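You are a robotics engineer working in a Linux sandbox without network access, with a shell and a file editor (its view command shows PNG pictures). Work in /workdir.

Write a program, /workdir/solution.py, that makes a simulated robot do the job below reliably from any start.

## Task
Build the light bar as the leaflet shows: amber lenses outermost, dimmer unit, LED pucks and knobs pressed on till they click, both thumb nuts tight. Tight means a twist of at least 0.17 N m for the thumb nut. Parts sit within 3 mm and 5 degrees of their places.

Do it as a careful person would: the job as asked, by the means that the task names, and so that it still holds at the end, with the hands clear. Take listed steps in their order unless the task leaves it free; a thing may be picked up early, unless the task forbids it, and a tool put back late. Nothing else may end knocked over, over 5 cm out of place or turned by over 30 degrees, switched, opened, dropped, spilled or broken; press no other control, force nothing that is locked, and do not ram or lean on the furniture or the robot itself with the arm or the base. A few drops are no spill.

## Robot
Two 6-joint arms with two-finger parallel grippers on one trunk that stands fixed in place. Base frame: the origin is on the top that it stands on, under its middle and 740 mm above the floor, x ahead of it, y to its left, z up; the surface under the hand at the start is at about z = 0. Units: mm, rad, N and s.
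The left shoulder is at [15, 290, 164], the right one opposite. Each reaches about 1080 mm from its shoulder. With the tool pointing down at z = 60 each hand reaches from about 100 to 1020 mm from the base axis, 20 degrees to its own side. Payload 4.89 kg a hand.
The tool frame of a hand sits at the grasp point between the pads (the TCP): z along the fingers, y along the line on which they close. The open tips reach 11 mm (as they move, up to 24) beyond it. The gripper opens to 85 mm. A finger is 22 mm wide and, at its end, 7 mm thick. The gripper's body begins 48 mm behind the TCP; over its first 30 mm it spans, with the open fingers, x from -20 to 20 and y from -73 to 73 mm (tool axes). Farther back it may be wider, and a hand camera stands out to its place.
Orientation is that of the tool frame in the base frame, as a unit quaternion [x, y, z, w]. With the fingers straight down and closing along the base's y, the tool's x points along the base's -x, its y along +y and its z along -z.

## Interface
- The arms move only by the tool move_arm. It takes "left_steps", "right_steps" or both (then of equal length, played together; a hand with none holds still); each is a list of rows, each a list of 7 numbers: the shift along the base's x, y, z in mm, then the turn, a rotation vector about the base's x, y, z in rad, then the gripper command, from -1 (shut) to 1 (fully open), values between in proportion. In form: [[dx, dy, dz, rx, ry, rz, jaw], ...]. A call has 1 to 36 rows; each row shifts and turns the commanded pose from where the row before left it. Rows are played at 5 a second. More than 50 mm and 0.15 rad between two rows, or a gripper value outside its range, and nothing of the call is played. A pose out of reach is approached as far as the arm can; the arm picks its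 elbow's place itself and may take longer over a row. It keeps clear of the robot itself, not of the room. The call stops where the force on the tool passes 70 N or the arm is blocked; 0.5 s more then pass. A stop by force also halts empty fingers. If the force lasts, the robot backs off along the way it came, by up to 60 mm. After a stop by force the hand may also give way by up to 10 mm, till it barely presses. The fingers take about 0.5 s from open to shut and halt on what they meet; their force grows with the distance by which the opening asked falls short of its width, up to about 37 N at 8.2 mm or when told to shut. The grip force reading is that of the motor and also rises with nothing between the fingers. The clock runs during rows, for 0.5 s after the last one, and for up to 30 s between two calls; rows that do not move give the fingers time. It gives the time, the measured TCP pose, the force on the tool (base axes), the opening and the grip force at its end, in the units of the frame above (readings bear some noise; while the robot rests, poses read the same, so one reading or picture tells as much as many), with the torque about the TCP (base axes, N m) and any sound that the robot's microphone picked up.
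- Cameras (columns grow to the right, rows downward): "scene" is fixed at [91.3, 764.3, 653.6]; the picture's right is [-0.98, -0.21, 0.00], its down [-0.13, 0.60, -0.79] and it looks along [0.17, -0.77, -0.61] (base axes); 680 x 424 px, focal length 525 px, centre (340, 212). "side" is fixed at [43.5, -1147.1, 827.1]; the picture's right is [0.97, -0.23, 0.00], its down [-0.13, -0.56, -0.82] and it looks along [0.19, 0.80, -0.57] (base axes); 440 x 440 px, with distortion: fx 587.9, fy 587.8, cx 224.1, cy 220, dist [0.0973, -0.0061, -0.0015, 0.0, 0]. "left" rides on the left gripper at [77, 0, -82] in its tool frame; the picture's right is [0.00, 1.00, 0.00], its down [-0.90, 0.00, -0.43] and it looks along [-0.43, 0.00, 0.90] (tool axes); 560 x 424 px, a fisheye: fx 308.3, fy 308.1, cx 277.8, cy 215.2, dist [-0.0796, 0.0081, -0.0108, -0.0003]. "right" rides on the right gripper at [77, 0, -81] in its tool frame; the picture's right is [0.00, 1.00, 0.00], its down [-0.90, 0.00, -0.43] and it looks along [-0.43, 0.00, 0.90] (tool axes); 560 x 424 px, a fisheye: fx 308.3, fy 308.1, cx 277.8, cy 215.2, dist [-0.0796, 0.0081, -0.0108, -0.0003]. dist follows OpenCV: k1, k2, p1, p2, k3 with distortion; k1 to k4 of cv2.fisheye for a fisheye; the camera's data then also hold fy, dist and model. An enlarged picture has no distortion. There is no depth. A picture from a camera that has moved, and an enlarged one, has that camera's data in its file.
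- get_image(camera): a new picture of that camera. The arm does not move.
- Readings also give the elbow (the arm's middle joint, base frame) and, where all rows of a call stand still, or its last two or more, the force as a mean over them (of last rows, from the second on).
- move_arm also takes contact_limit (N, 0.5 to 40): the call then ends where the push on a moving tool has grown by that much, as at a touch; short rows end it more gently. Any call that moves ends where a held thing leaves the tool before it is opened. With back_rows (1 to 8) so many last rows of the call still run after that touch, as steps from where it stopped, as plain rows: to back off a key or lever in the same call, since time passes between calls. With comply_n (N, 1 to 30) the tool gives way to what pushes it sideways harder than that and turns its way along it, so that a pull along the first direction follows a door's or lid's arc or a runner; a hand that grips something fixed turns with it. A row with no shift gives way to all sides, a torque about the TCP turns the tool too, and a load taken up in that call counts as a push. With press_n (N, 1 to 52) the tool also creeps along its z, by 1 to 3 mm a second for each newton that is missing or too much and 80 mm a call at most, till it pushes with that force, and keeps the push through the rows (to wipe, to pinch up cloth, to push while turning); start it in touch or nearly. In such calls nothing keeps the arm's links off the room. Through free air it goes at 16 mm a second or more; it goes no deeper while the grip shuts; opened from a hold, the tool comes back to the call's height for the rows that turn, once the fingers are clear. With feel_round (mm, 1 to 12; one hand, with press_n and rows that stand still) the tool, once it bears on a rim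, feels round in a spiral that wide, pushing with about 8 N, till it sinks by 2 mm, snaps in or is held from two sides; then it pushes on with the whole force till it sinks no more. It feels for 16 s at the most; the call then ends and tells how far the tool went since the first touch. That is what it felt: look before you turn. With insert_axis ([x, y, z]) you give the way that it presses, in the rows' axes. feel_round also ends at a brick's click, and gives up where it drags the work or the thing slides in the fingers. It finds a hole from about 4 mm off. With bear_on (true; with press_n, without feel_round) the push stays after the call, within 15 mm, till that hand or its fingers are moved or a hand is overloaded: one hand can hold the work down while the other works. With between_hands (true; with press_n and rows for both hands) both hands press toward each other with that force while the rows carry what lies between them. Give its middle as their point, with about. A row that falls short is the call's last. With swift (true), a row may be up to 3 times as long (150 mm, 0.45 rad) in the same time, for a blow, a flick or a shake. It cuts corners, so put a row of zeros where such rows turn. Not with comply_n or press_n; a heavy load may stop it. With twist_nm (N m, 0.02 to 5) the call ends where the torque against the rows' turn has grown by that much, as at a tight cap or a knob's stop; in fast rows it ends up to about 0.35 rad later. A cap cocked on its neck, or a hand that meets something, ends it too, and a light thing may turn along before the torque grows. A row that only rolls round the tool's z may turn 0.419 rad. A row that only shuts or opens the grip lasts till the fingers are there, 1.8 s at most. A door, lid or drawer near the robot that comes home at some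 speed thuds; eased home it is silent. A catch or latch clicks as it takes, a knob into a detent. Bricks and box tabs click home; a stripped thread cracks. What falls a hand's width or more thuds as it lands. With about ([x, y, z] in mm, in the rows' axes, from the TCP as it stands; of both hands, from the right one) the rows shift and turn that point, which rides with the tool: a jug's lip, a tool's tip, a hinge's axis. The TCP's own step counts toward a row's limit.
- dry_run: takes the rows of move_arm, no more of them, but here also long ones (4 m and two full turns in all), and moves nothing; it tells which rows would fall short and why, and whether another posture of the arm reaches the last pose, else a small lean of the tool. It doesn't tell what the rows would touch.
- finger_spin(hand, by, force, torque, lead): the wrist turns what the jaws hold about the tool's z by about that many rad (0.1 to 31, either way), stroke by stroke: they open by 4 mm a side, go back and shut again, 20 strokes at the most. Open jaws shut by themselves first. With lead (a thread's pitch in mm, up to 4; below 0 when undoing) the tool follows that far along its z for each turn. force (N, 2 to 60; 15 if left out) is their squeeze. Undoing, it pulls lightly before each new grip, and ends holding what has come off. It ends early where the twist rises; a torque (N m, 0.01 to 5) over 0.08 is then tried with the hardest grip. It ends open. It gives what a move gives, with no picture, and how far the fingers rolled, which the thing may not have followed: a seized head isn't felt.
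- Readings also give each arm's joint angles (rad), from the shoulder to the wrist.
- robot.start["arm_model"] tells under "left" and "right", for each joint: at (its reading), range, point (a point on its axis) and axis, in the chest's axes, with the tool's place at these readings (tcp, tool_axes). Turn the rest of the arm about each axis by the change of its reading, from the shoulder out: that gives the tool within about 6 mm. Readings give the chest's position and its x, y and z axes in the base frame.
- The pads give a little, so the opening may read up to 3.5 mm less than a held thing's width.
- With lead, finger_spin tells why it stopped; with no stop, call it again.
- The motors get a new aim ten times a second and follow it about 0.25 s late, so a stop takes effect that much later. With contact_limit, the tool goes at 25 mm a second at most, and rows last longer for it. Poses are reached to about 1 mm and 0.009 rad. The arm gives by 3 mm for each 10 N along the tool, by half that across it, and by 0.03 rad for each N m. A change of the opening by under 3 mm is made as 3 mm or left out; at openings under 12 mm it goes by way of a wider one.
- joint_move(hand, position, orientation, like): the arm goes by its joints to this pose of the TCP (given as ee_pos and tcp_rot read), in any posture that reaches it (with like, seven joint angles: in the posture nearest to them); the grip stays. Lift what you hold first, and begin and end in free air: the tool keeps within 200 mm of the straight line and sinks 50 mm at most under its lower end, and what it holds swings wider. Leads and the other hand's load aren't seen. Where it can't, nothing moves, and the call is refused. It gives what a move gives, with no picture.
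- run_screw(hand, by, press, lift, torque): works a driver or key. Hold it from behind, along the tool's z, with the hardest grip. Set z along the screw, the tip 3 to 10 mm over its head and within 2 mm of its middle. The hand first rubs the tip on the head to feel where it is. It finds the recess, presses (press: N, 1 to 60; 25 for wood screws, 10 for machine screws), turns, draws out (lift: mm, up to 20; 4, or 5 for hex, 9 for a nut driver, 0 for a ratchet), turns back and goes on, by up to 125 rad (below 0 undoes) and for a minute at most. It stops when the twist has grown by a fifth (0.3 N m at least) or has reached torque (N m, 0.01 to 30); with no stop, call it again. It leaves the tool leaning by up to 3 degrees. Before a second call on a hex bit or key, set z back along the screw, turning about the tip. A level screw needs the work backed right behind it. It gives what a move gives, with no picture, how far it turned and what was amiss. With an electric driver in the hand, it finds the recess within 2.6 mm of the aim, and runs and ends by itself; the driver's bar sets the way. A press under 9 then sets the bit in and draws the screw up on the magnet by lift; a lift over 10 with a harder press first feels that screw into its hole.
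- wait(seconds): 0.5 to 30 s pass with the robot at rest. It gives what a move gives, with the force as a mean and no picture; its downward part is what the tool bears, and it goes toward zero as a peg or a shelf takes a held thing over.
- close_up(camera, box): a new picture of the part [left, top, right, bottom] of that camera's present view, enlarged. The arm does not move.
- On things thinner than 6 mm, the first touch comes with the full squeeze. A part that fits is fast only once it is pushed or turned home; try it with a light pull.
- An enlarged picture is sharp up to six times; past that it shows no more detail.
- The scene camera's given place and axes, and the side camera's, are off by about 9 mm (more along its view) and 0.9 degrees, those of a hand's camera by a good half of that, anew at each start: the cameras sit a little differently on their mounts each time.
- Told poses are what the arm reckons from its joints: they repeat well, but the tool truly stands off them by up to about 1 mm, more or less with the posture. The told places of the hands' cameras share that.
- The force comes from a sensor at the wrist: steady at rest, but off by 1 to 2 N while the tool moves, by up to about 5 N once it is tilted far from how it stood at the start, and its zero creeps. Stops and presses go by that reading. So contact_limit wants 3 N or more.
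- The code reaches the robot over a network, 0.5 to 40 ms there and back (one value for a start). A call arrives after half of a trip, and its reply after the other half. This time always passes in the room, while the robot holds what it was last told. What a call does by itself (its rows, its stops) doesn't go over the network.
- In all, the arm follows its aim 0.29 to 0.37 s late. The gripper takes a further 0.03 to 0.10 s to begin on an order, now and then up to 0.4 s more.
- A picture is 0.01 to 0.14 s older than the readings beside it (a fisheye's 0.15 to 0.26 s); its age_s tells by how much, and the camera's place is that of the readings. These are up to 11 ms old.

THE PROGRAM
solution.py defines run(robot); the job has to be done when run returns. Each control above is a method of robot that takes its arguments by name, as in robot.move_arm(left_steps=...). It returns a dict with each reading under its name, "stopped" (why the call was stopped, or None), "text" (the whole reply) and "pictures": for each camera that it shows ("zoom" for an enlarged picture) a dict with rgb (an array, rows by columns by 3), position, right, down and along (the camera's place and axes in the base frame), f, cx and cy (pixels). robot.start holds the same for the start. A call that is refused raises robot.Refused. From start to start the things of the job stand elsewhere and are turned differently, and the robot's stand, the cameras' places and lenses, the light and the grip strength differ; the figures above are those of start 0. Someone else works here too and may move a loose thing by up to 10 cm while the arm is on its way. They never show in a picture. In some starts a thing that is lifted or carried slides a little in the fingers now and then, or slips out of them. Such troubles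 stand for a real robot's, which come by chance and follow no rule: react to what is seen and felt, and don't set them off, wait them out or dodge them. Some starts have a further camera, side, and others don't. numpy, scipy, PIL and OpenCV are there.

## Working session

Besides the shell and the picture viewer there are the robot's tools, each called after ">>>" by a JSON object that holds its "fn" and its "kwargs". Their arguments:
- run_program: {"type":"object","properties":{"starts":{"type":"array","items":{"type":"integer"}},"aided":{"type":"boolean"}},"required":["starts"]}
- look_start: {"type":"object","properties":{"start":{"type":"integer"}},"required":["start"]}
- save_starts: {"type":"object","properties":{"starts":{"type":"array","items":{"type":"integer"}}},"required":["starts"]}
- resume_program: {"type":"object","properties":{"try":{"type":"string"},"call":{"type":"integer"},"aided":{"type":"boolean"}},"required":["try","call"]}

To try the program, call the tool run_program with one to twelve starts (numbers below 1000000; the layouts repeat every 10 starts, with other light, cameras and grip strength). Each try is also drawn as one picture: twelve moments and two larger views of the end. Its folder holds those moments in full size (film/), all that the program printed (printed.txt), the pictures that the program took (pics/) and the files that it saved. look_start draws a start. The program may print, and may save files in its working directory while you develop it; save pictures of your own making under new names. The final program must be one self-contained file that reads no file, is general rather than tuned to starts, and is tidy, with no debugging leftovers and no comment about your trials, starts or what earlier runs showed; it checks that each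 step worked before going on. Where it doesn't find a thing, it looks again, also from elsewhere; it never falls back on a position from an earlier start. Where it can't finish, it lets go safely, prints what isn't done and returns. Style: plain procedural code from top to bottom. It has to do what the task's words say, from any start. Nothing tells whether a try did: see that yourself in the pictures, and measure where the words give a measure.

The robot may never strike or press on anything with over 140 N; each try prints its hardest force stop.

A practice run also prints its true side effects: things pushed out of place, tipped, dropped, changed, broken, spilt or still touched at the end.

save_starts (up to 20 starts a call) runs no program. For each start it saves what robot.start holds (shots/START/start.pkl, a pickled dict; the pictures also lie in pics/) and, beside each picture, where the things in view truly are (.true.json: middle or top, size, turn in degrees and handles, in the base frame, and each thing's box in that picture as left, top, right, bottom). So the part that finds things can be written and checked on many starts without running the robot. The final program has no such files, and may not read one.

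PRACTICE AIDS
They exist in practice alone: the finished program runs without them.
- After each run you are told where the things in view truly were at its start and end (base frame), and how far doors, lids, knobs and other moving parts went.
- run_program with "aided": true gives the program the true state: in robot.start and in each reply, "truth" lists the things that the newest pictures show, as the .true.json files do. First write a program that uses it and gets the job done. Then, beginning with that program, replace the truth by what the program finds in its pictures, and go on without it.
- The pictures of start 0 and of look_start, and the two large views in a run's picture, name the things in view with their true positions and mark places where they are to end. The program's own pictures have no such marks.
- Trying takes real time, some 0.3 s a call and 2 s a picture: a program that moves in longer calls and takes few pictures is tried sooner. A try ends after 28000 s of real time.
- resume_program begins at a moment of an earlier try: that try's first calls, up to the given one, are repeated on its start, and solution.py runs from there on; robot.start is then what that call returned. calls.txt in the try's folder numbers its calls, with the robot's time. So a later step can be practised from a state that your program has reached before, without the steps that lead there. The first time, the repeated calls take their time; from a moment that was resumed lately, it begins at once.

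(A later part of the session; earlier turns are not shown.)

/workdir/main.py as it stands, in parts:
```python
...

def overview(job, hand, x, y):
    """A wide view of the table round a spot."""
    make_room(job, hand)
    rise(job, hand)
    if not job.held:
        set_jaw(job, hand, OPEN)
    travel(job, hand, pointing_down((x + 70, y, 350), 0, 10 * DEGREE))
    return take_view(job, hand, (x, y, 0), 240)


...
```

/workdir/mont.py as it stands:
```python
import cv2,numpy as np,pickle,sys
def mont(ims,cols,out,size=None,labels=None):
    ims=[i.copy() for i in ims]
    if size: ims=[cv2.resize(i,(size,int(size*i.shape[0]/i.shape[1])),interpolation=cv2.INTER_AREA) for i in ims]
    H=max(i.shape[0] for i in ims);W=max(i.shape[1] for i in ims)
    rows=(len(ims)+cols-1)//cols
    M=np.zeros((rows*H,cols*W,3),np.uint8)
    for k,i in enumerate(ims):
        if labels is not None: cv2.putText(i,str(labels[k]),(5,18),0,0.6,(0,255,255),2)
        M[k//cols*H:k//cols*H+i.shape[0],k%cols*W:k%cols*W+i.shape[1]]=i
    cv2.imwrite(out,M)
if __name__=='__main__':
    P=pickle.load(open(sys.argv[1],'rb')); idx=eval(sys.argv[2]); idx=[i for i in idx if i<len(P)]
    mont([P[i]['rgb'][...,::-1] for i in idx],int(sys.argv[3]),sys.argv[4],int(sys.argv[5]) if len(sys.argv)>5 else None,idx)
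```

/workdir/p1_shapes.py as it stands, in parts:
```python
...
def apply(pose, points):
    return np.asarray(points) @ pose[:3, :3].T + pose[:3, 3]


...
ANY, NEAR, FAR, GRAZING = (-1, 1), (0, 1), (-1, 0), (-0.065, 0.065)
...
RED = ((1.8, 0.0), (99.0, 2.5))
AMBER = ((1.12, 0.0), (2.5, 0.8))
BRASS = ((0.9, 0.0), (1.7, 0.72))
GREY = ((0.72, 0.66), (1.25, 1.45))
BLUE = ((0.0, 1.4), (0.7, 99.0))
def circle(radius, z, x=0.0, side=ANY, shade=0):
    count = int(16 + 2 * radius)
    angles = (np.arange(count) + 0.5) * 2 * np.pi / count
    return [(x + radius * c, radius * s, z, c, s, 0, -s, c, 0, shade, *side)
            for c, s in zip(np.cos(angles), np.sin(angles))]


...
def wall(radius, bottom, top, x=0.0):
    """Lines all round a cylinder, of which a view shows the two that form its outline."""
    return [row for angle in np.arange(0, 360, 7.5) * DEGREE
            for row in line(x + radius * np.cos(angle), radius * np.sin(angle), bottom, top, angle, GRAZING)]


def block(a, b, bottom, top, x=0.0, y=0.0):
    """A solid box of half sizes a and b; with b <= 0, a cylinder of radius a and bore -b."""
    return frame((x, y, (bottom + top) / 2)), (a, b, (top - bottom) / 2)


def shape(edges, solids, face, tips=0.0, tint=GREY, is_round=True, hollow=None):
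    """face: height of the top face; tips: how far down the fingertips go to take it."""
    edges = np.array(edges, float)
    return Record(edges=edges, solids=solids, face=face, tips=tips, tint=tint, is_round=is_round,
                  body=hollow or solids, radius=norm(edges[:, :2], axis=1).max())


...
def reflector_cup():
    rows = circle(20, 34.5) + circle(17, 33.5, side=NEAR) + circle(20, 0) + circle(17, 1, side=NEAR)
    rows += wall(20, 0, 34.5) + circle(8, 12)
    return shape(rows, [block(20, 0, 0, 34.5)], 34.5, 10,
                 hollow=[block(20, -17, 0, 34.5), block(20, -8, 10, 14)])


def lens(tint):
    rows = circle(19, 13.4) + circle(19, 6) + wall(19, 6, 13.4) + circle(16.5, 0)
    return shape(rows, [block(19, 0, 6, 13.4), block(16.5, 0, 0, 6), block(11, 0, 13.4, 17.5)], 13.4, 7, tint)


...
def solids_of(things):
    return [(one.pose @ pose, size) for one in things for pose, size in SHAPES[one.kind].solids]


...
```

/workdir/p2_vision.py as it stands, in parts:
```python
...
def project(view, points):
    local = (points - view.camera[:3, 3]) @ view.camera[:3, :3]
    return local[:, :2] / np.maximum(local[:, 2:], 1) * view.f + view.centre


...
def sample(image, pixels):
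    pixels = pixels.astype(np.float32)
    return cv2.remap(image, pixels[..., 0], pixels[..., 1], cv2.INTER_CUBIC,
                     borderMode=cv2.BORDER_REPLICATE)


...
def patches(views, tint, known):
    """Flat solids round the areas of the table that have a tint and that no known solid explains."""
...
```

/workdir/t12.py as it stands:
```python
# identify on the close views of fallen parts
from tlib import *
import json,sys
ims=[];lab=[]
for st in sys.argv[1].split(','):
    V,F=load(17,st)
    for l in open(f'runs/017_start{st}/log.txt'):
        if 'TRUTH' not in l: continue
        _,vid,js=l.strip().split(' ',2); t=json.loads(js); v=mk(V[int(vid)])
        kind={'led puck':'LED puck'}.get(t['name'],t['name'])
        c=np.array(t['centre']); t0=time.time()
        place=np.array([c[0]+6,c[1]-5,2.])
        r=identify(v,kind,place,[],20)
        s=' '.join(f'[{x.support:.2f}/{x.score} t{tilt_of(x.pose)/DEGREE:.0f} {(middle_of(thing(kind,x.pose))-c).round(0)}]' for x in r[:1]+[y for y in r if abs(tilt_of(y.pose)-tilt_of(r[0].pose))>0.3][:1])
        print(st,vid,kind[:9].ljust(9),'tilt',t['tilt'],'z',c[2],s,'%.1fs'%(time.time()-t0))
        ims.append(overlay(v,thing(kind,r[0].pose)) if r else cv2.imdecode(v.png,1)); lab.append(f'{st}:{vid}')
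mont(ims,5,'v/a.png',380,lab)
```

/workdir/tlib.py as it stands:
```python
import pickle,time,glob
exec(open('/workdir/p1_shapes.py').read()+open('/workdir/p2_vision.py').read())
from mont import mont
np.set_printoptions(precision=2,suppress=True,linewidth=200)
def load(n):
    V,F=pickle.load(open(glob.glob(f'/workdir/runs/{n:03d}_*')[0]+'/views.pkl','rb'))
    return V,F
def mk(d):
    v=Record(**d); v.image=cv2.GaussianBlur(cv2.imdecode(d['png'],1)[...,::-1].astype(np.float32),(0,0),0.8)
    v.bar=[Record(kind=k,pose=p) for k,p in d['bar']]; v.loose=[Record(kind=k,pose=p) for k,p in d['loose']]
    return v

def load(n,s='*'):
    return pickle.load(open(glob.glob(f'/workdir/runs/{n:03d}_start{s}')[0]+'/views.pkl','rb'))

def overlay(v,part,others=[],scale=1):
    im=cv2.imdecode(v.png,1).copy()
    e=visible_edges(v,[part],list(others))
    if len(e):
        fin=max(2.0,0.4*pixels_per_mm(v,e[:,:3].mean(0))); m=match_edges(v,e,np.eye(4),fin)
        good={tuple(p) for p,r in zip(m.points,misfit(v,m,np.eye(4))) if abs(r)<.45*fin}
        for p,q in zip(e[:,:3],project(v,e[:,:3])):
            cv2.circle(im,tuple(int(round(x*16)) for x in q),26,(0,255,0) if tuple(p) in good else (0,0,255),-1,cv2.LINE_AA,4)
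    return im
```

View /workdir/v/a.png

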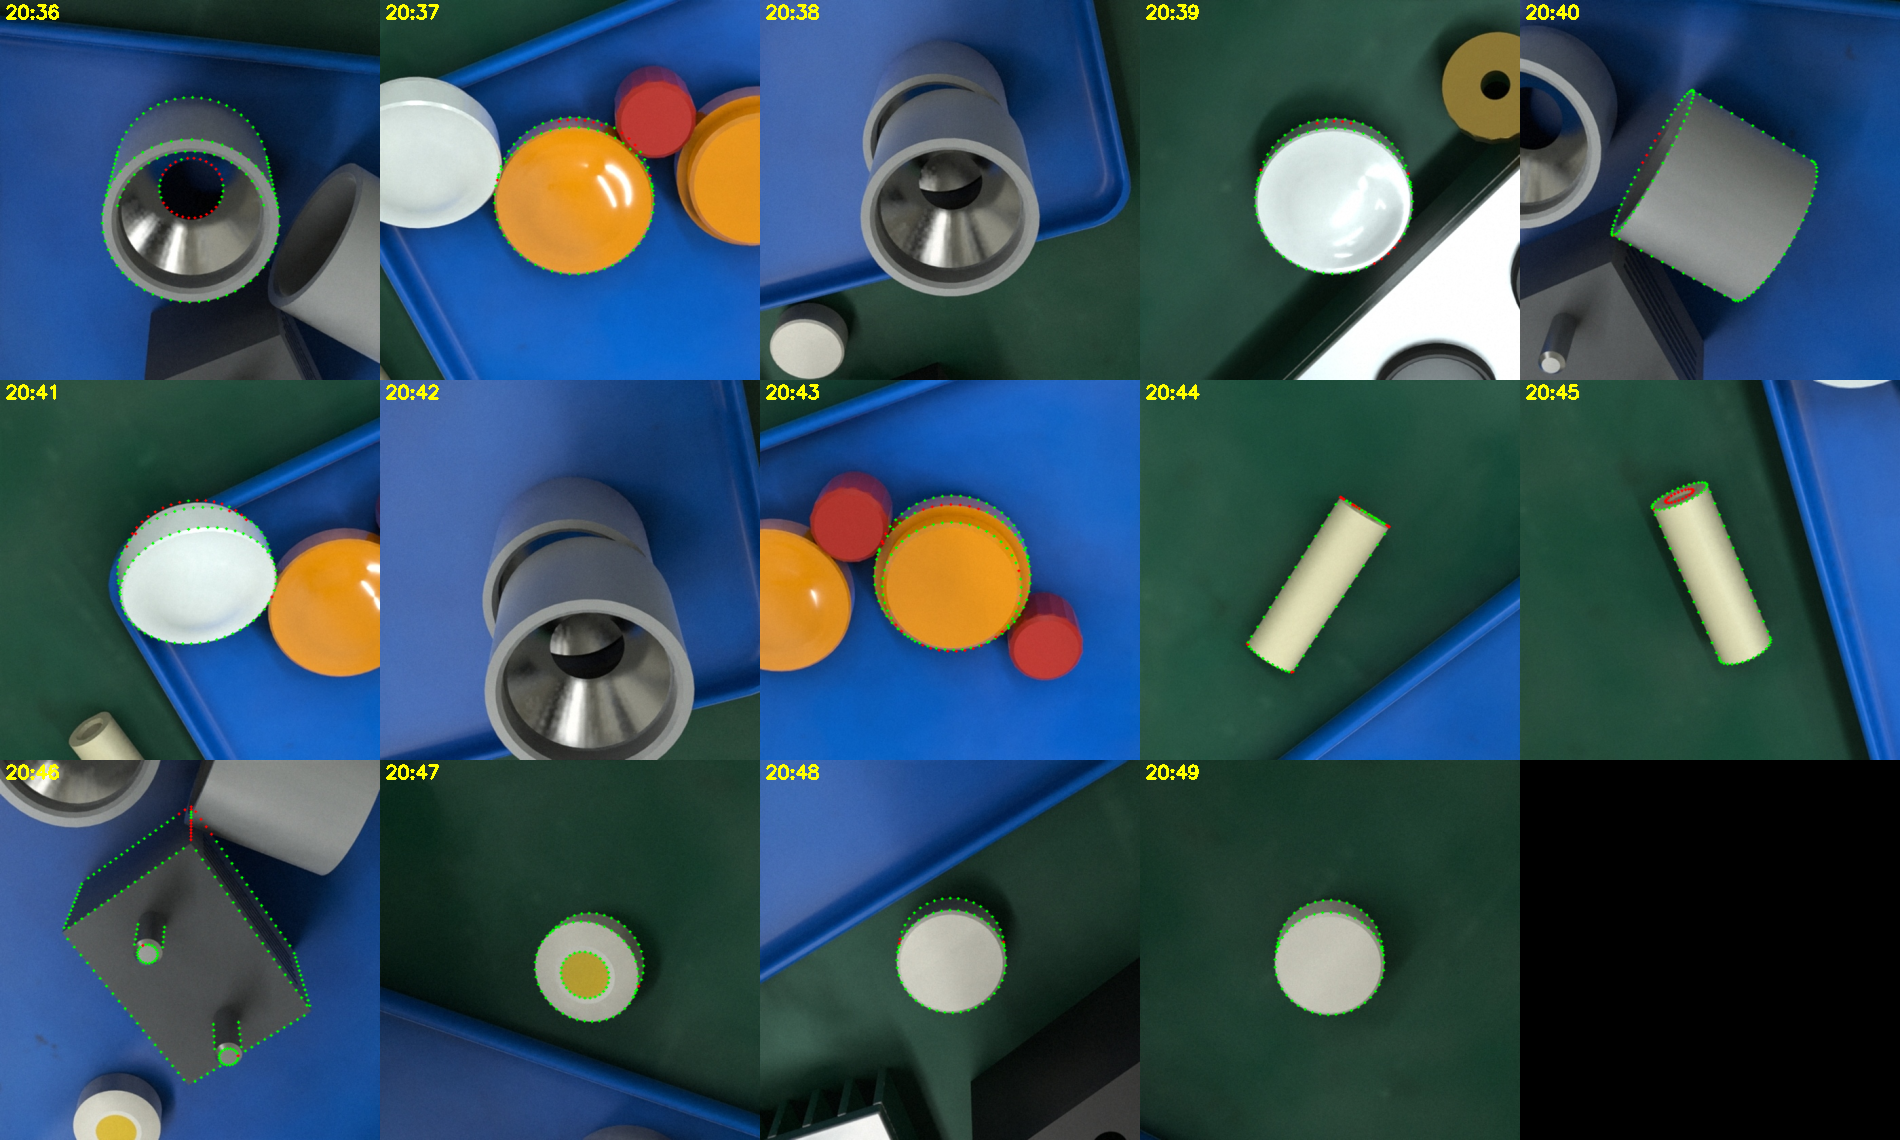

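```bash
cd /workdir && cat > t13.py <<'E'
# (r,z) maps of edge response for a kind, from fitted views; near and far halves separately
from tlib import *
import sys
def response(v,pose,rs,zs,half):
    g=v.image; gx=cv2.Sobel(g,-1,1,0)/8; gy=cv2.Sobel(g,-1,0,1)/8
    eye=apply(inv(pose),v.camera[:3,3]); a0=np.arctan2(eye[1],eye[0])+(0 if half=='near' else np.pi)
    a=a0+np.linspace(-1.2,1.2,40); out=np.zeros((len(zs),len(rs)))
    for i,z in enumerate(zs):
        P=np.stack([rs[:,None]*np.cos(a),rs[:,None]*np.sin(a),np.full((len(rs),40),z)],-1).reshape(-1,3)
        T=np.tile(np.c_[-np.sin(a),np.cos(a),0*a],(len(rs),1))
        p=project(v,apply(pose,P)); t=project(v,apply(pose,P+.01*T))-p; t/=norm(t,axis=1,keepdims=True)
        X=sample(gx,p.reshape(len(rs),40,2)); Y=sample(gy,p.reshape(len(rs),40,2)); t=t.reshape(len(rs),40,2)
        s=norm(X*t[...,1:]-Y*t[...,:1],axis=-1)
        out[i]=(s/(s+2)).mean(1)
    return out
def peaks(M,rs,zs,n=6):
    M=M.copy(); r=[]
    for _ in range(n):
        i,j=np.unravel_index(M.argmax(),M.shape); r.append(f'r{rs[j]:.1f} z{zs[i]:.1f} {M[i,j]:.2f}')
        M[max(0,i-12):i+13,max(0,j-8):j+9]=0
    return r
if __name__=='__main__':
    kind=sys.argv[1]; rs=np.arange(1,22,.1); zs=np.arange(-2,float(sys.argv[2]),.25); acc={'near':[],'far':[]}
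    for st in '3','4','7','9','10':
        V,F=load(16,st)
        for vid,g,sup,n,a,b in F:
            if len(g)==1 and g[0][0]==kind and V[vid]['by'] in sys.argv[3] and sup>.85:
                v=mk(V[vid])
                for h in acc: acc[h].append(response(v,g[0][1],rs,zs,h))
    ims=[]
    for h in acc:
        M=np.mean(acc[h],0); print(h,len(acc[h]),peaks(M,rs,zs,8)); ims.append(cv2.resize(cv2.applyColorMap((M[::-1]/M.max()*255).astype(np.uint8),cv2.COLORMAP_JET),None,fx=3,fy=5))
    cv2.imwrite('v/a.png',np.hstack(ims))
E
python3 t13.py 'reflector cup' 38 look_at_part; python3 t13.py 'reflector cup' 38 look_at_held;  python3 t13.py 'knob' 18 look_at_part; python3 t13.py 'opal lens' 20 look_at_part; python3 t13.py 'opal lens' 20 look_at_held; python3 t13.py 'thumb nut' 20 look_at_part
python3 - <<'E'
from tlib import *
ims=[]
for st,i in ((20,36),(20,43),(27,43),(20,41)):
    V,F=load(17,st); im=cv2.imdecode(V[i]['png'],1); h,w=im.shape[:2]; ims.append(im[h//5:h-h//5,w//5:w-w//5])
V,F=load(16,'10')
for k in ('opal lens','reflector cup','knob','thumb nut'):
    i=[f[0] for f in F if f[1][0][0]==k and V[f[0]]['by']=='look_at_held'][0]; ims.append(cv2.imdecode(V[i]['png'],1))
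mont(ims,4,'v/a.png',470)
E
```

```text
near 20 ['r20.0 z0.0 0.91', 'r17.0 z33.5 0.91', 'r20.1 z34.8 0.91', 'r17.9 z34.2 0.90', 'r16.1 z30.8 0.84', 'r8.4 z15.8 0.82', 'r15.2 z28.8 0.79', 'r20.8 z3.2 0.76']
far 20 ['r7.9 z13.5 0.95', 'r20.0 z34.5 0.95', 'r16.9 z33.5 0.92', 'r19.1 z35.8 0.92', 'r20.9 z33.2 0.91', 'r7.0 z15.2 0.91', 'r8.8 z11.5 0.88', 'r16.0 z35.0 0.86']
near 19 ['r17.0 z33.5 0.86', 'r20.0 z34.5 0.83', 'r18.1 z35.0 0.81', 'r20.0 z0.0 0.77', 'r16.1 z31.8 0.70', 'r5.7 z29.2 0.63', 'r1.0 z12.0 0.62', 'r15.2 z30.5 0.62']
far 19 ['r16.9 z33.5 0.92', 'r20.0 z34.5 0.91', 'r16.2 z28.0 0.87', 'r8.1 z13.2 0.85', 'r18.0 z34.5 0.85', 'r19.1 z35.5 0.82', 'r16.0 z34.5 0.81', 'r20.9 z33.5 0.81']
near 7 ['r9.0 z0.2 0.89', 'r8.1 z-2.0 0.83', 'r9.1 z14.2 0.81', 'r9.9 z2.2 0.79', 'r10.0 z15.8 0.75', 'r8.2 z11.8 0.70', 'r10.8 z4.0 0.69', 'r1.0 z0.5 0.65']
far 7 ['r8.9 z14.2 0.91', 'r9.8 z12.5 0.88', 'r8.0 z15.8 0.88', 'r7.1 z17.0 0.84', 'r10.7 z11.2 0.75', 'r6.2 z17.8 0.71', 'r11.6 z10.0 0.66', 'r12.6 z8.8 0.60']
near 10 ['r19.0 z13.5 0.96', 'r19.0 z6.0 0.95', 'r18.1 z3.0 0.81', 'r19.4 z16.8 0.78', 'r18.1 z10.5 0.76', 'r17.5 z-0.2 0.72', 'r20.3 z17.5 0.69', 'r19.4 z9.2 0.68']
far 10 ['r19.1 z13.2 0.96', 'r18.2 z14.8 0.94', 'r20.0 z11.5 0.89', 'r17.3 z16.2 0.82', 'r20.9 z9.8 0.73', 'r16.4 z17.8 0.67', 'r21.8 z8.5 0.62', 'r15.5 z19.0 0.59']
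near 12 ['r19.0 z13.5 0.92', 'r19.0 z6.0 0.86', 'r18.5 z2.8 0.64', 'r19.4 z16.8 0.63', 'r18.1 z-2.0 0.62', 'r19.9 z8.2 0.61', 'r18.1 z11.0 0.59', 'r17.6 z2.0 0.59']
far 12 ['r19.1 z13.2 0.93', 'r18.2 z14.8 0.83', 'r20.0 z11.5 0.69', 'r17.3 z16.0 0.62', 'r20.9 z10.5 0.55', 'r16.5 z19.2 0.52', 'r21.3 z7.2 0.50', 'r15.6 z19.5 0.46']
near 9 ['r3.3 z13.0 0.96', 'r2.4 z11.2 0.92', 'r1.1 z9.2 0.89', 'r12.2 z13.5 0.89', 'r11.3 z10.8 0.85', 'r1.0 z18.8 0.77', 'r4.2 z14.8 0.77', 'r13.1 z15.2 0.77']
far 9 ['r3.3 z13.0 0.96', 'r12.0 z13.0 0.95', 'r2.4 z14.5 0.92', 'r11.1 z14.5 0.92', 'r1.0 z16.5 0.91', 'r12.9 z11.5 0.90', 'r10.2 z15.8 0.83', 'r4.2 z11.5 0.81']Traceback (most recent call last):
  File "<stdin>", line 7, in <module>
IndexError: list index out of range
```

View /workdir/v/a.png

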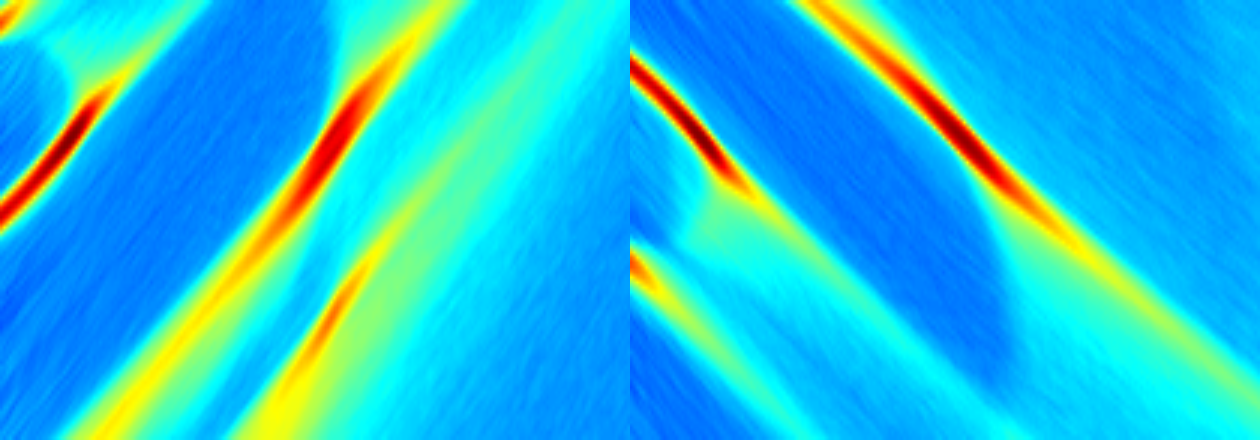

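```bash
cd /workdir && python3 - <<'E'
s=open('p1_shapes.py').read()
s=s.replace("rows += wall(20, 0, 34.5) + circle(8, 12)","rows += wall(20, 0, 34.5) + circle(8, 13.4) + circle(16.2, 28, side=FAR)")
s=s.replace("block(20, -8, 10, 14)","block(20, -8, 12, 13.4)")
s=s.replace("block(20, -17, 0, 34.5)","block(20, -16.5, 0, 34.5)") if 0 else s
open('p1_shapes.py','w').write(s)
E
python3 - <<'E'
from tlib import *
ims=[]
for st,i in ((20,36),(20,43),(27,43),(20,41)):
    V,F=load(17,st); im=cv2.imdecode(V[i]['png'],1); h,w=im.shape[:2]; ims.append(im[h//5:h-h//5,w//5:w-w//5])
V,F=load(16,'4')
for k in ('opal lens','reflector cup','knob','thumb nut'):
    i=[f[0] for f in F if f[1][0][0]==k and V[f[0]]['by']=='look_at_held'][0]; ims.append(cv2.imdecode(V[i]['png'],1))
mont(ims,4,'v/a.png',470)
E
grep -h TRUTH runs/017_start27/log.txt | grep ' 43 '
```

```text
TRUTH 43 {"name": "amber lens", "centre": [310.0, -161.0, 9.0], "size": [38.0, 38.0, 18.0], "yaw": 32.0, "tilt": 180, "foot_top_z": [0.0, 18.0]}
```

View /workdir/v/a.png

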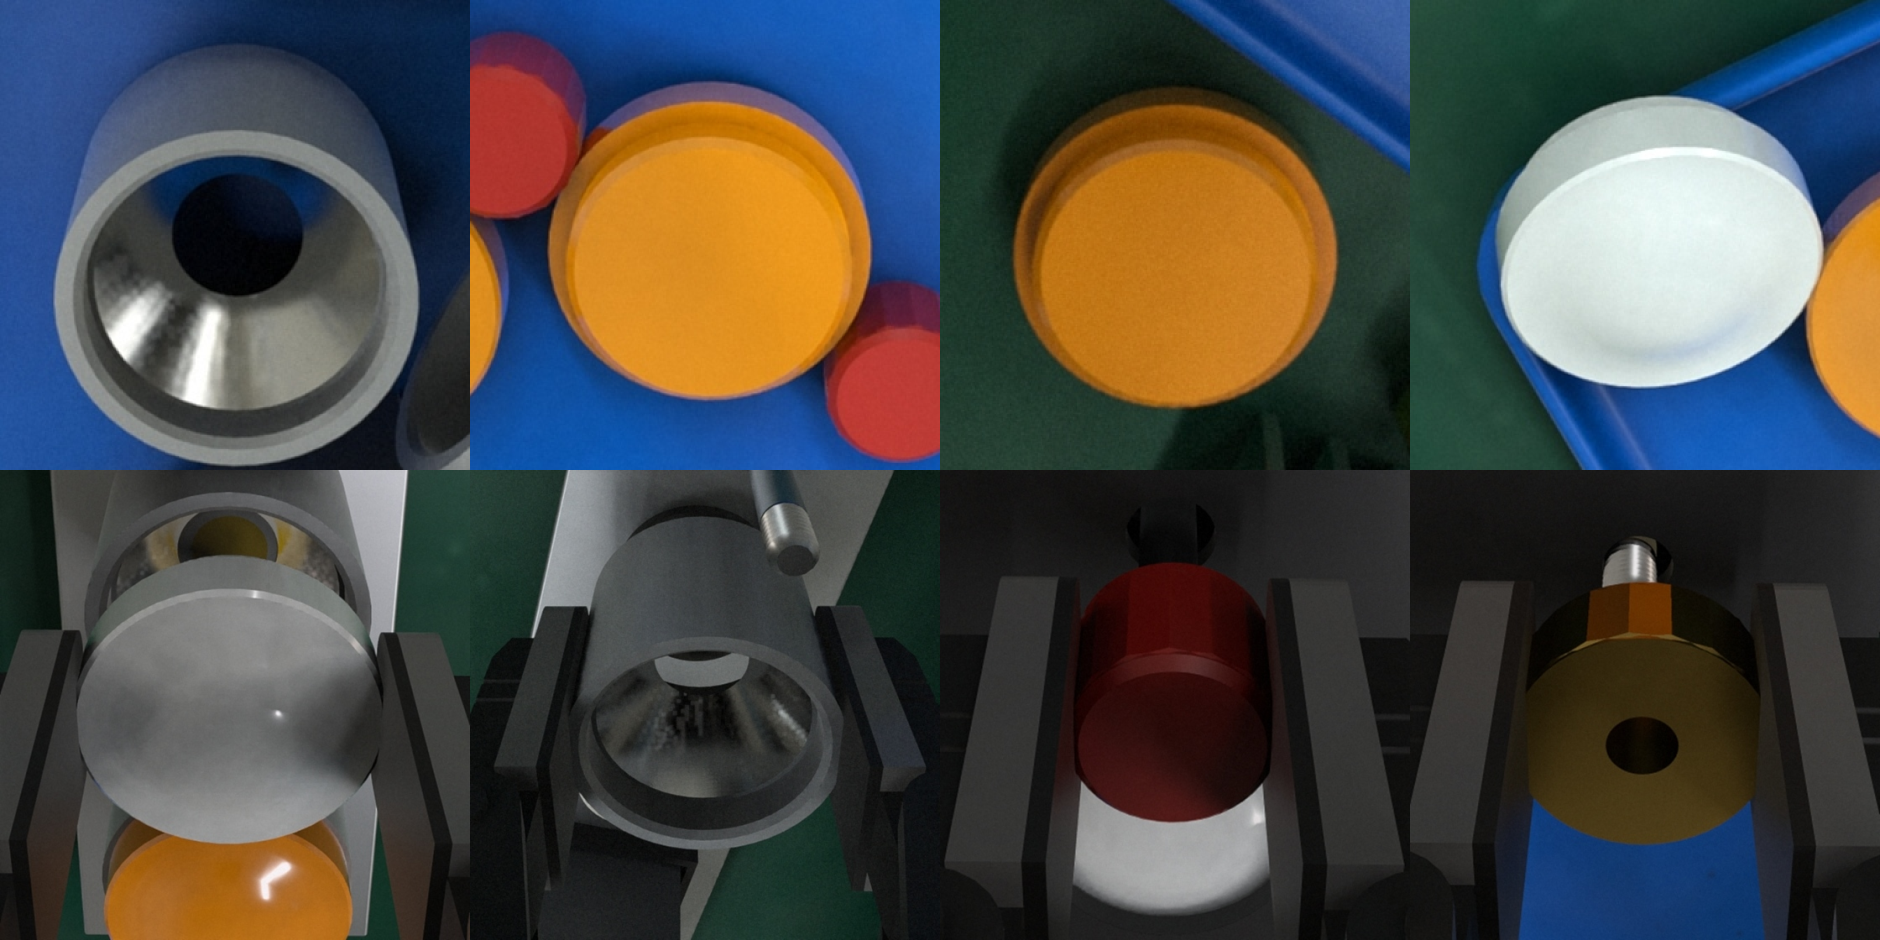

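```bash
cd /workdir && sed -i 's/wall(19, 6, 13.4) + circle(16.5, 0)/wall(19, 6, 13.4) + circle(16.5, 1)/' p1_shapes.py && (python3 t12.py 20 > /tmp/o20 & python3 - <<'E' > /tmp/o23
import sys
sys.argv=['x','23,27']
exec(open('t12.py').read().replace("v/a.png","v/b.png").replace("5,'v","7,'v").replace('380','280'))
E
wait; cat /tmp/o20 /tmp/o23)
```

```text
20 36 reflector tilt 0 z 21.0 [0.99/182 t0 [0. 1. 0.]] [0.73/84 t180 [0. 1. 1.]] 10.0s
20 37 amber len tilt 0 z 13.0 [0.93/71 t0 [-0. -0.  1.]] [0.67/46 t180 [-0. -0.  1.]] 5.9s
20 38 reflector tilt 0 z 56.0  8.7s
20 39 opal lens tilt 0 z 9.0 [0.92/69 t0 [ 1. -0.  1.]] [0.85/55 t27 [ 0. -0. -1.]] 5.8s
20 40 reflector tilt 90 z 24.0 [0.95/96 t90 [0. 0. 0.]] 7.3s
20 41 opal lens tilt 21 z 18.0 [0.93/90 t21 [1. 1. 0.]] 4.3s
20 42 reflector tilt 0 z 21.0  7.0s
20 43 amber len tilt 180 z 13.0 [0.92/111 t180 [ 1. -0. -1.]] [0.93/70 t0 [ 1. -0. -1.]] 3.5s
20 44 spacer sl tilt 90 z 7.0 [0.72/44 t86 [ 1. -0.  1.]] 3.3s
20 45 spacer sl tilt 90 z 7.0 [0.74/48 t90 [ 1. -0. -0.]] 3.5s
20 46 dimmer un tilt 0 z 32.0 [0.91/171 t0 [-0.  0. -9.]] 5.8s
20 47 LED puck  tilt 0 z 6.0 [0.99/94 t0 [-1.  1.  0.]] [0.99/66 t180 [-1.  1.  1.]] 2.6s
20 48 LED puck  tilt 180 z 6.0 [0.96/62 t180 [1. 1. 2.]] [0.69/36 t0 [1. 1. 1.]] 3.0s
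20 49 LED puck  tilt 180 z 6.0 [1.00/69 t180 [-0.  0.  2.]] [0.70/39 t0 [-0.  0.  1.]] 3.3s
23 38 reflector tilt 0 z 17.0 [0.93/159 t0 [0. 0. 1.]] [0.69/70 t180 [0. 0. 1.]] 9.3s
23 39 amber len tilt 180 z 13.0 [0.94/110 t180 [ 0. -1. -0.]] [0.89/67 t0 [ 0. -1. -0.]] 4.9s
23 40 reflector tilt 91 z 58.0  8.6s
23 41 opal lens tilt 0 z 13.0 [0.94/73 t0 [ 0. -1.  1.]] [0.78/46 t21 [-0. -1.  2.]] 4.3s
23 42 reflector tilt 90 z 24.0 [0.94/70 t90 [ 1. -1.  1.]] 7.6s
23 43 opal lens tilt 180 z 13.0 [0.89/102 t180 [-0. -1. -1.]] [0.89/65 t0 [-0. -1. -1.]] 4.4s
23 44 reflector tilt 0 z 21.0  7.0s
23 45 amber len tilt 177 z 9.0 [0.89/101 t177 [ 0. -1. -1.]] [0.90/66 t3 [ 0. -1. -1.]] 4.1s
23 46 spacer sl tilt 0 z 25.0 [0.98/93 t0 [ 0. -1.  1.]] [0.98/93 t180 [ 0. -1.  1.]] 3.6s
23 47 spacer sl tilt 90 z 10.0 [0.82/62 t90 [ 0. -1.  0.]] 3.0s
23 48 dimmer un tilt 14 z 37.0 [0.63/45 t95 [ -0.  -4. -12.]] 6.4s
23 49 LED puck  tilt 0 z 10.0 [0.99/95 t0 [-0.  1.  0.]] [0.99/67 t180 [-0.  1.  1.]] 2.8s
23 50 LED puck  tilt 26 z 32.0  2.9s
23 51 LED puck  tilt 0 z 10.0 [0.99/94 t0 [ 0. -0.  0.]] [1.00/68 t180 [ 0. -0.  1.]] 3.0s
27 36 reflector tilt 90 z 23.0 [0.78/60 t90 [1. 1. 1.]] 5.6s
27 37 amber len tilt 180 z 9.0 [0.83/86 t180 [ 0. -0. -0.]] [0.95/75 t0 [ 0. -1. -0.]] 3.6s
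27 38 reflector tilt 90 z 23.0 [0.99/104 t90 [0. 0. 1.]] 6.3s
27 39 opal lens tilt 0 z 9.0 [0.95/75 t0 [ 1. -0.  1.]] [0.67/46 t180 [ 1. -0.  1.]] 5.4s
27 40 reflector tilt 0 z 21.0 [0.97/171 t0 [1. 1. 0.]] [0.74/85 t180 [1. 1. 0.]] 7.2s
27 41 opal lens tilt 0 z 13.0 [0.96/77 t0 [0. 0. 2.]] [0.67/46 t180 [0. 0. 2.]] 5.3s
27 42 reflector tilt 106 z 28.0  8.2s
27 43 amber len tilt 180 z 9.0 [0.87/98 t180 [-0. -0. -0.]] [0.96/77 t0 [-0. -0. -0.]] 4.9s
27 44 spacer sl tilt 102 z 15.0 [0.73/46 t83 [ 1. -1.  2.]] 4.2s
27 45 dimmer un tilt 0 z 32.0 [0.98/198 t0 [-0.  0. -9.]] [0.65/55 t91 [ -1.  -2. -14.]] 6.9s
27 46 LED puck  tilt 0 z 10.0 [0.99/95 t0 [1. 1. 0.]] [1.00/69 t180 [0. 1. 1.]] 4.1s
27 47 LED puck  tilt 0 z 10.0 [0.93/82 t0 [ 0.  1. -0.]] [0.90/54 t180 [0. 1. 0.]] 4.2s
27 48 LED puck  tilt 0 z 10.0 [0.99/94 t0 [ 0.  0. -0.]] [0.97/64 t180 [0. 0. 1.]] 4.0s
```

View /workdir/v/b.png

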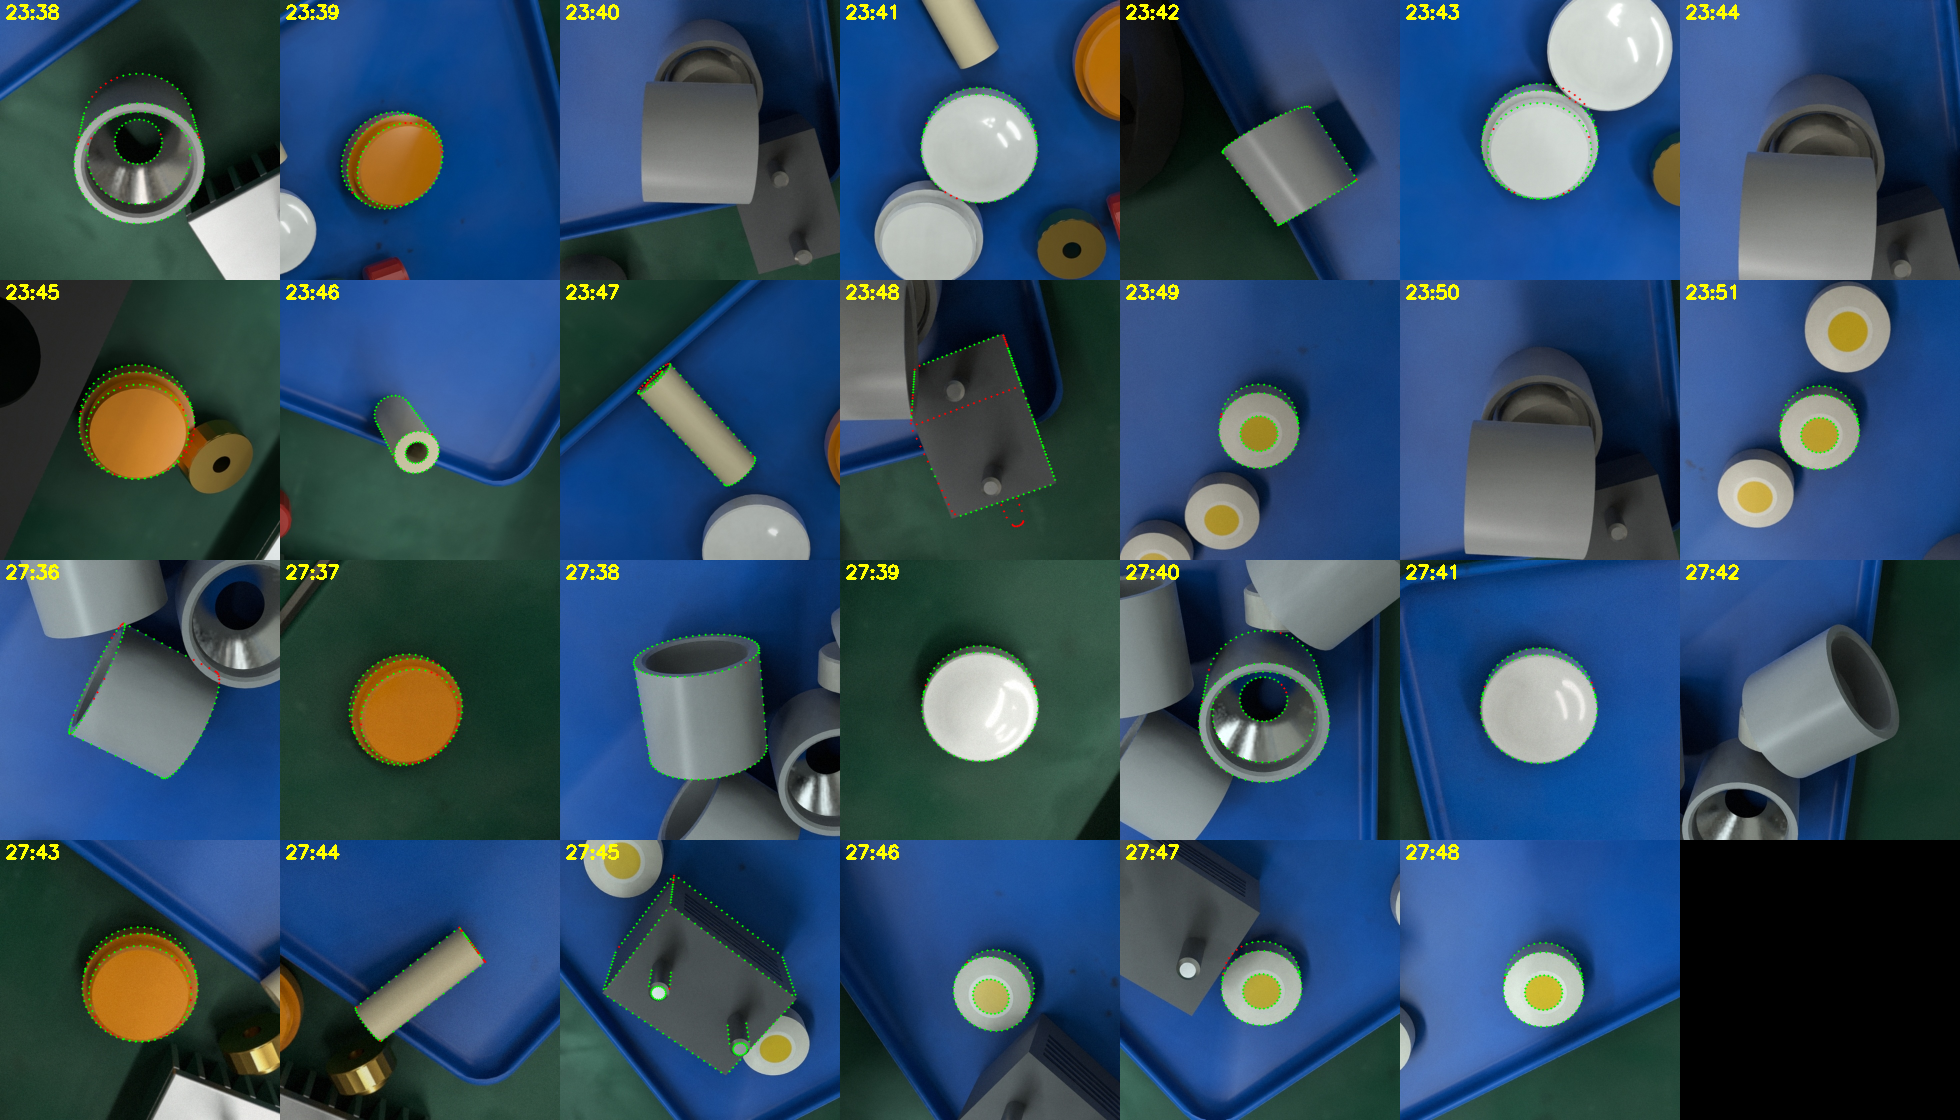

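```bash
cd /workdir && for d in runs/01[3-6]_*; do f=$d/log.txt; [ -f $f ] || f=$d/printed.txt; grep -n -i -E "left the tool|slipped|thud|leaves the tool|no longer" $f | cut -c1-330 | sed "s|^|${d#runs/} |"; done
```

```text
015_start1 145:    #100 t195.9 move l 4  [197.7, 115.0, 86.4] F [-0.3, -0.1, 0.4] T [0.0, -0.05, 0.01] w 14.4 head pan, tilt: [0.468, 1.147]|stopped in row 3 (left hand): the held thing left the tool; the commanded pose is now the measured one
015_start2 135:    #117 t172.6 move l 12 {'contact_limit': 6} [191.5, 21.7, 66.6] F [-0.2, 0.2, -0.3] T [-0.03, -0.03, 0.0] w 0.0 stopped in row 12 (left hand): the held thing left the tool; the commanded pose is now the measured one
016_start10 922:      #710 t850.7 move r 19  [370.3, -78.1, 121.6] F [0.1, 0.1, 0.3] T [-0.01, 0.03, 0.02] w 0.0 heard: thud|stopped in row 10 (right hand): the held thing left the tool; the commanded pose is now the measured one
016_start15 105:    #83 t151.9 move l 4  [272.9, 18.5, 85.9] F [-0.1, 0.2, 1.3] T [-0.08, 0.06, 0.0] w 13.5 stopped in row 3 (left hand): the held thing left the tool; the commanded pose is now the measured one
016_start15 236:      #192 t262.9 move l 16  [307.6, 111.0, 123.8] F [0.1, 0.6, 0.0] T [-0.11, 0.01, 0.01] w 0.0 stopped in row 9 (left hand): the held thing left the tool; the commanded pose is now the measured one
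016_start8 405:    #264 t384.3 move l 6  [137.0, 22.6, 123.6] F [-1.5, 0.8, 0.5] T [-0.11, -0.21, 0.0] w 0.0 stopped in row 6 (left hand): the held thing left the tool; the commanded pose is now the measured one
```

```bash
cd /workdir && cat > t14.py <<'E'
# patches of each tint in the surveys
from tlib import *
import sys
run=int(sys.argv[1]); ims=[];lab=[]
for st in sys.argv[2].split(','):
    V,F=load(run,st)
    ov=[i for i,d in enumerate(V) if d['by']=='overview']
    ids=ov[-4:] if run==17 else [i for i in ov if i>10][:4]
    views=[mk(V[i]) for i in ids]; bar=views[0].bar
    t0=time.time()
    trays=[p for p in patches(views,BLUE,[]) if min(p[1][:2])>100]
    print(st,ids,'trays',[(p[:2,3].round().tolist(),np.round(s[:2]).tolist()) for p,s in trays])
    allp={}
    for name,t in (('grey',GREY),('red',RED),('amber',AMBER),('brass',BRASS)):
        ps=patches(views,t,solids_of(bar)); allp[name]=ps
        print('  ',name,[(*p[:2,3].round().astype(int).tolist(),*np.round(s[:2]).astype(int).tolist()) for p,s in ps])
    print('  %.1fs'%(time.time()-t0))
    for v in views:
        im=cv2.imdecode(v.png,1)
        for name,c in (('grey',(0,0,255)),('red',(0,255,0)),('amber',(255,0,255)),('brass',(255,255,0))):
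            for p,(a,b,h) in allp[name]:
                q=project(v,apply(p,[(a,b,h),(a,-b,h),(-a,-b,h),(-a,b,h)])).astype(np.int32); cv2.polylines(im,[q],True,c,1)
        ims.append(im)
mont(ims,4,'v/a.png',480)
E
python3 t14.py 17 20,27
```

```text
20 [32, 33, 34, 35] trays [([292.0, 283.0], [127.0, 129.0]), ([289.0, -364.0], [127.0, 127.0])]
   grey [(305, 482, 13, 14), (253, 430, 13, 16), (300, 349, 48, 59), (288, 260, 14, 14), (380, 205, 28, 45), (85, 315, 54, 179), (42, 0, 16, 44), (270, -111, 20, 23), (568, 54, 74, 242), (359, -25, 37, 192), (90, -272, 2, 2), (306, -277, 2, 5), (292, -290, 2, 2), (340, -456, 2, 2), (426, -440, 10, 26), (339, -469, 3, 3), (82, -318, 57, 172), (375, -492, 19, 20), (241, -518, 23, 9), (34, -639, 6, 23)]
   red [(602, 235, 4, 3), (601, 191, 7, 5), (570, 99, 2, 3), (564, 86, 2, 2), (570, 62, 2, 2), (294, -420, 10, 12), (322, -470, 8, 10)]
   amber [(251, 434, 3, 2), (560, 275, 4, 5), (288, 260, 4, 4), (558, 255, 4, 5), (528, 185, 4, 5), (584, 175, 6, 7), (591, 156, 5, 4), (581, 140, 7, 8), (546, 42, 6, 14), (536, -8, 9, 18), (528, -88, 9, 20), (255, -154, 11, 12), (293, -279, 9, 9), (308, -447, 18, 19), (348, -462, 20, 18)]
   brass [(251, 433, 5, 5), (289, 259, 5, 5), (560, 254, 2, 2), (594, 198, 2, 2), (582, 175, 4, 7), (592, 156, 4, 4), (580, 140, 5, 8), (545, 49, 5, 7), (543, 32, 3, 4), (535, -9, 9, 17), (529, -77, 7, 9), (526, -97, 8, 9), (524, -114, 4, 4), (256, -155, 12, 15), (294, -278, 10, 10), (307, -447, 17, 18), (349, -461, 18, 19)]
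  0.6s
27 [32, 33, 34, 35] trays [([305.0, 380.0], [127.0, 127.0]), ([316.0, -311.0], [127.0, 129.0])]
   grey [(363, 428, 50, 69), (333, 285, 13, 13), (251, 307, 27, 58), (81, 316, 59, 172), (40, 2, 16, 46), (355, -84, 21, 22), (438, 12, 38, 177), (68, -151, 16, 19), (562, 33, 63, 248), (261, -195, 10, 26), (90, -254, 2, 2), (78, -288, 2, 2), (377, -407, 19, 21), (79, -319, 58, 174), (32, -612, 11, 45)]
   red [(599, 158, 7, 4), (555, -51, 3, 3), (554, -66, 2, 2), (554, -88, 2, 2), (232, -382, 8, 10), (295, -425, 9, 11)]
   amber [(526, 155, 4, 9), (594, 124, 2, 2), (585, 107, 5, 7), (583, 68, 5, 8), (557, 17, 5, 7), (554, -24, 10, 16), (555, -138, 9, 20), (264, -158, 8, 8), (310, -160, 20, 22), (243, -523, 19, 19), (320, -613, 10, 11)]
   brass [(231, 350, 5, 6), (333, 285, 5, 5), (275, 270, 5, 6), (594, 123, 4, 5), (585, 108, 5, 6), (584, 68, 4, 6), (558, 17, 4, 7), (558, 1, 4, 3), (554, -23, 8, 15), (556, -139, 8, 19), (555, -167, 3, 3), (264, -160, 10, 10), (309, -159, 21, 23), (242, -525, 19, 20), (319, -614, 13, 12)]
  0.5s
```

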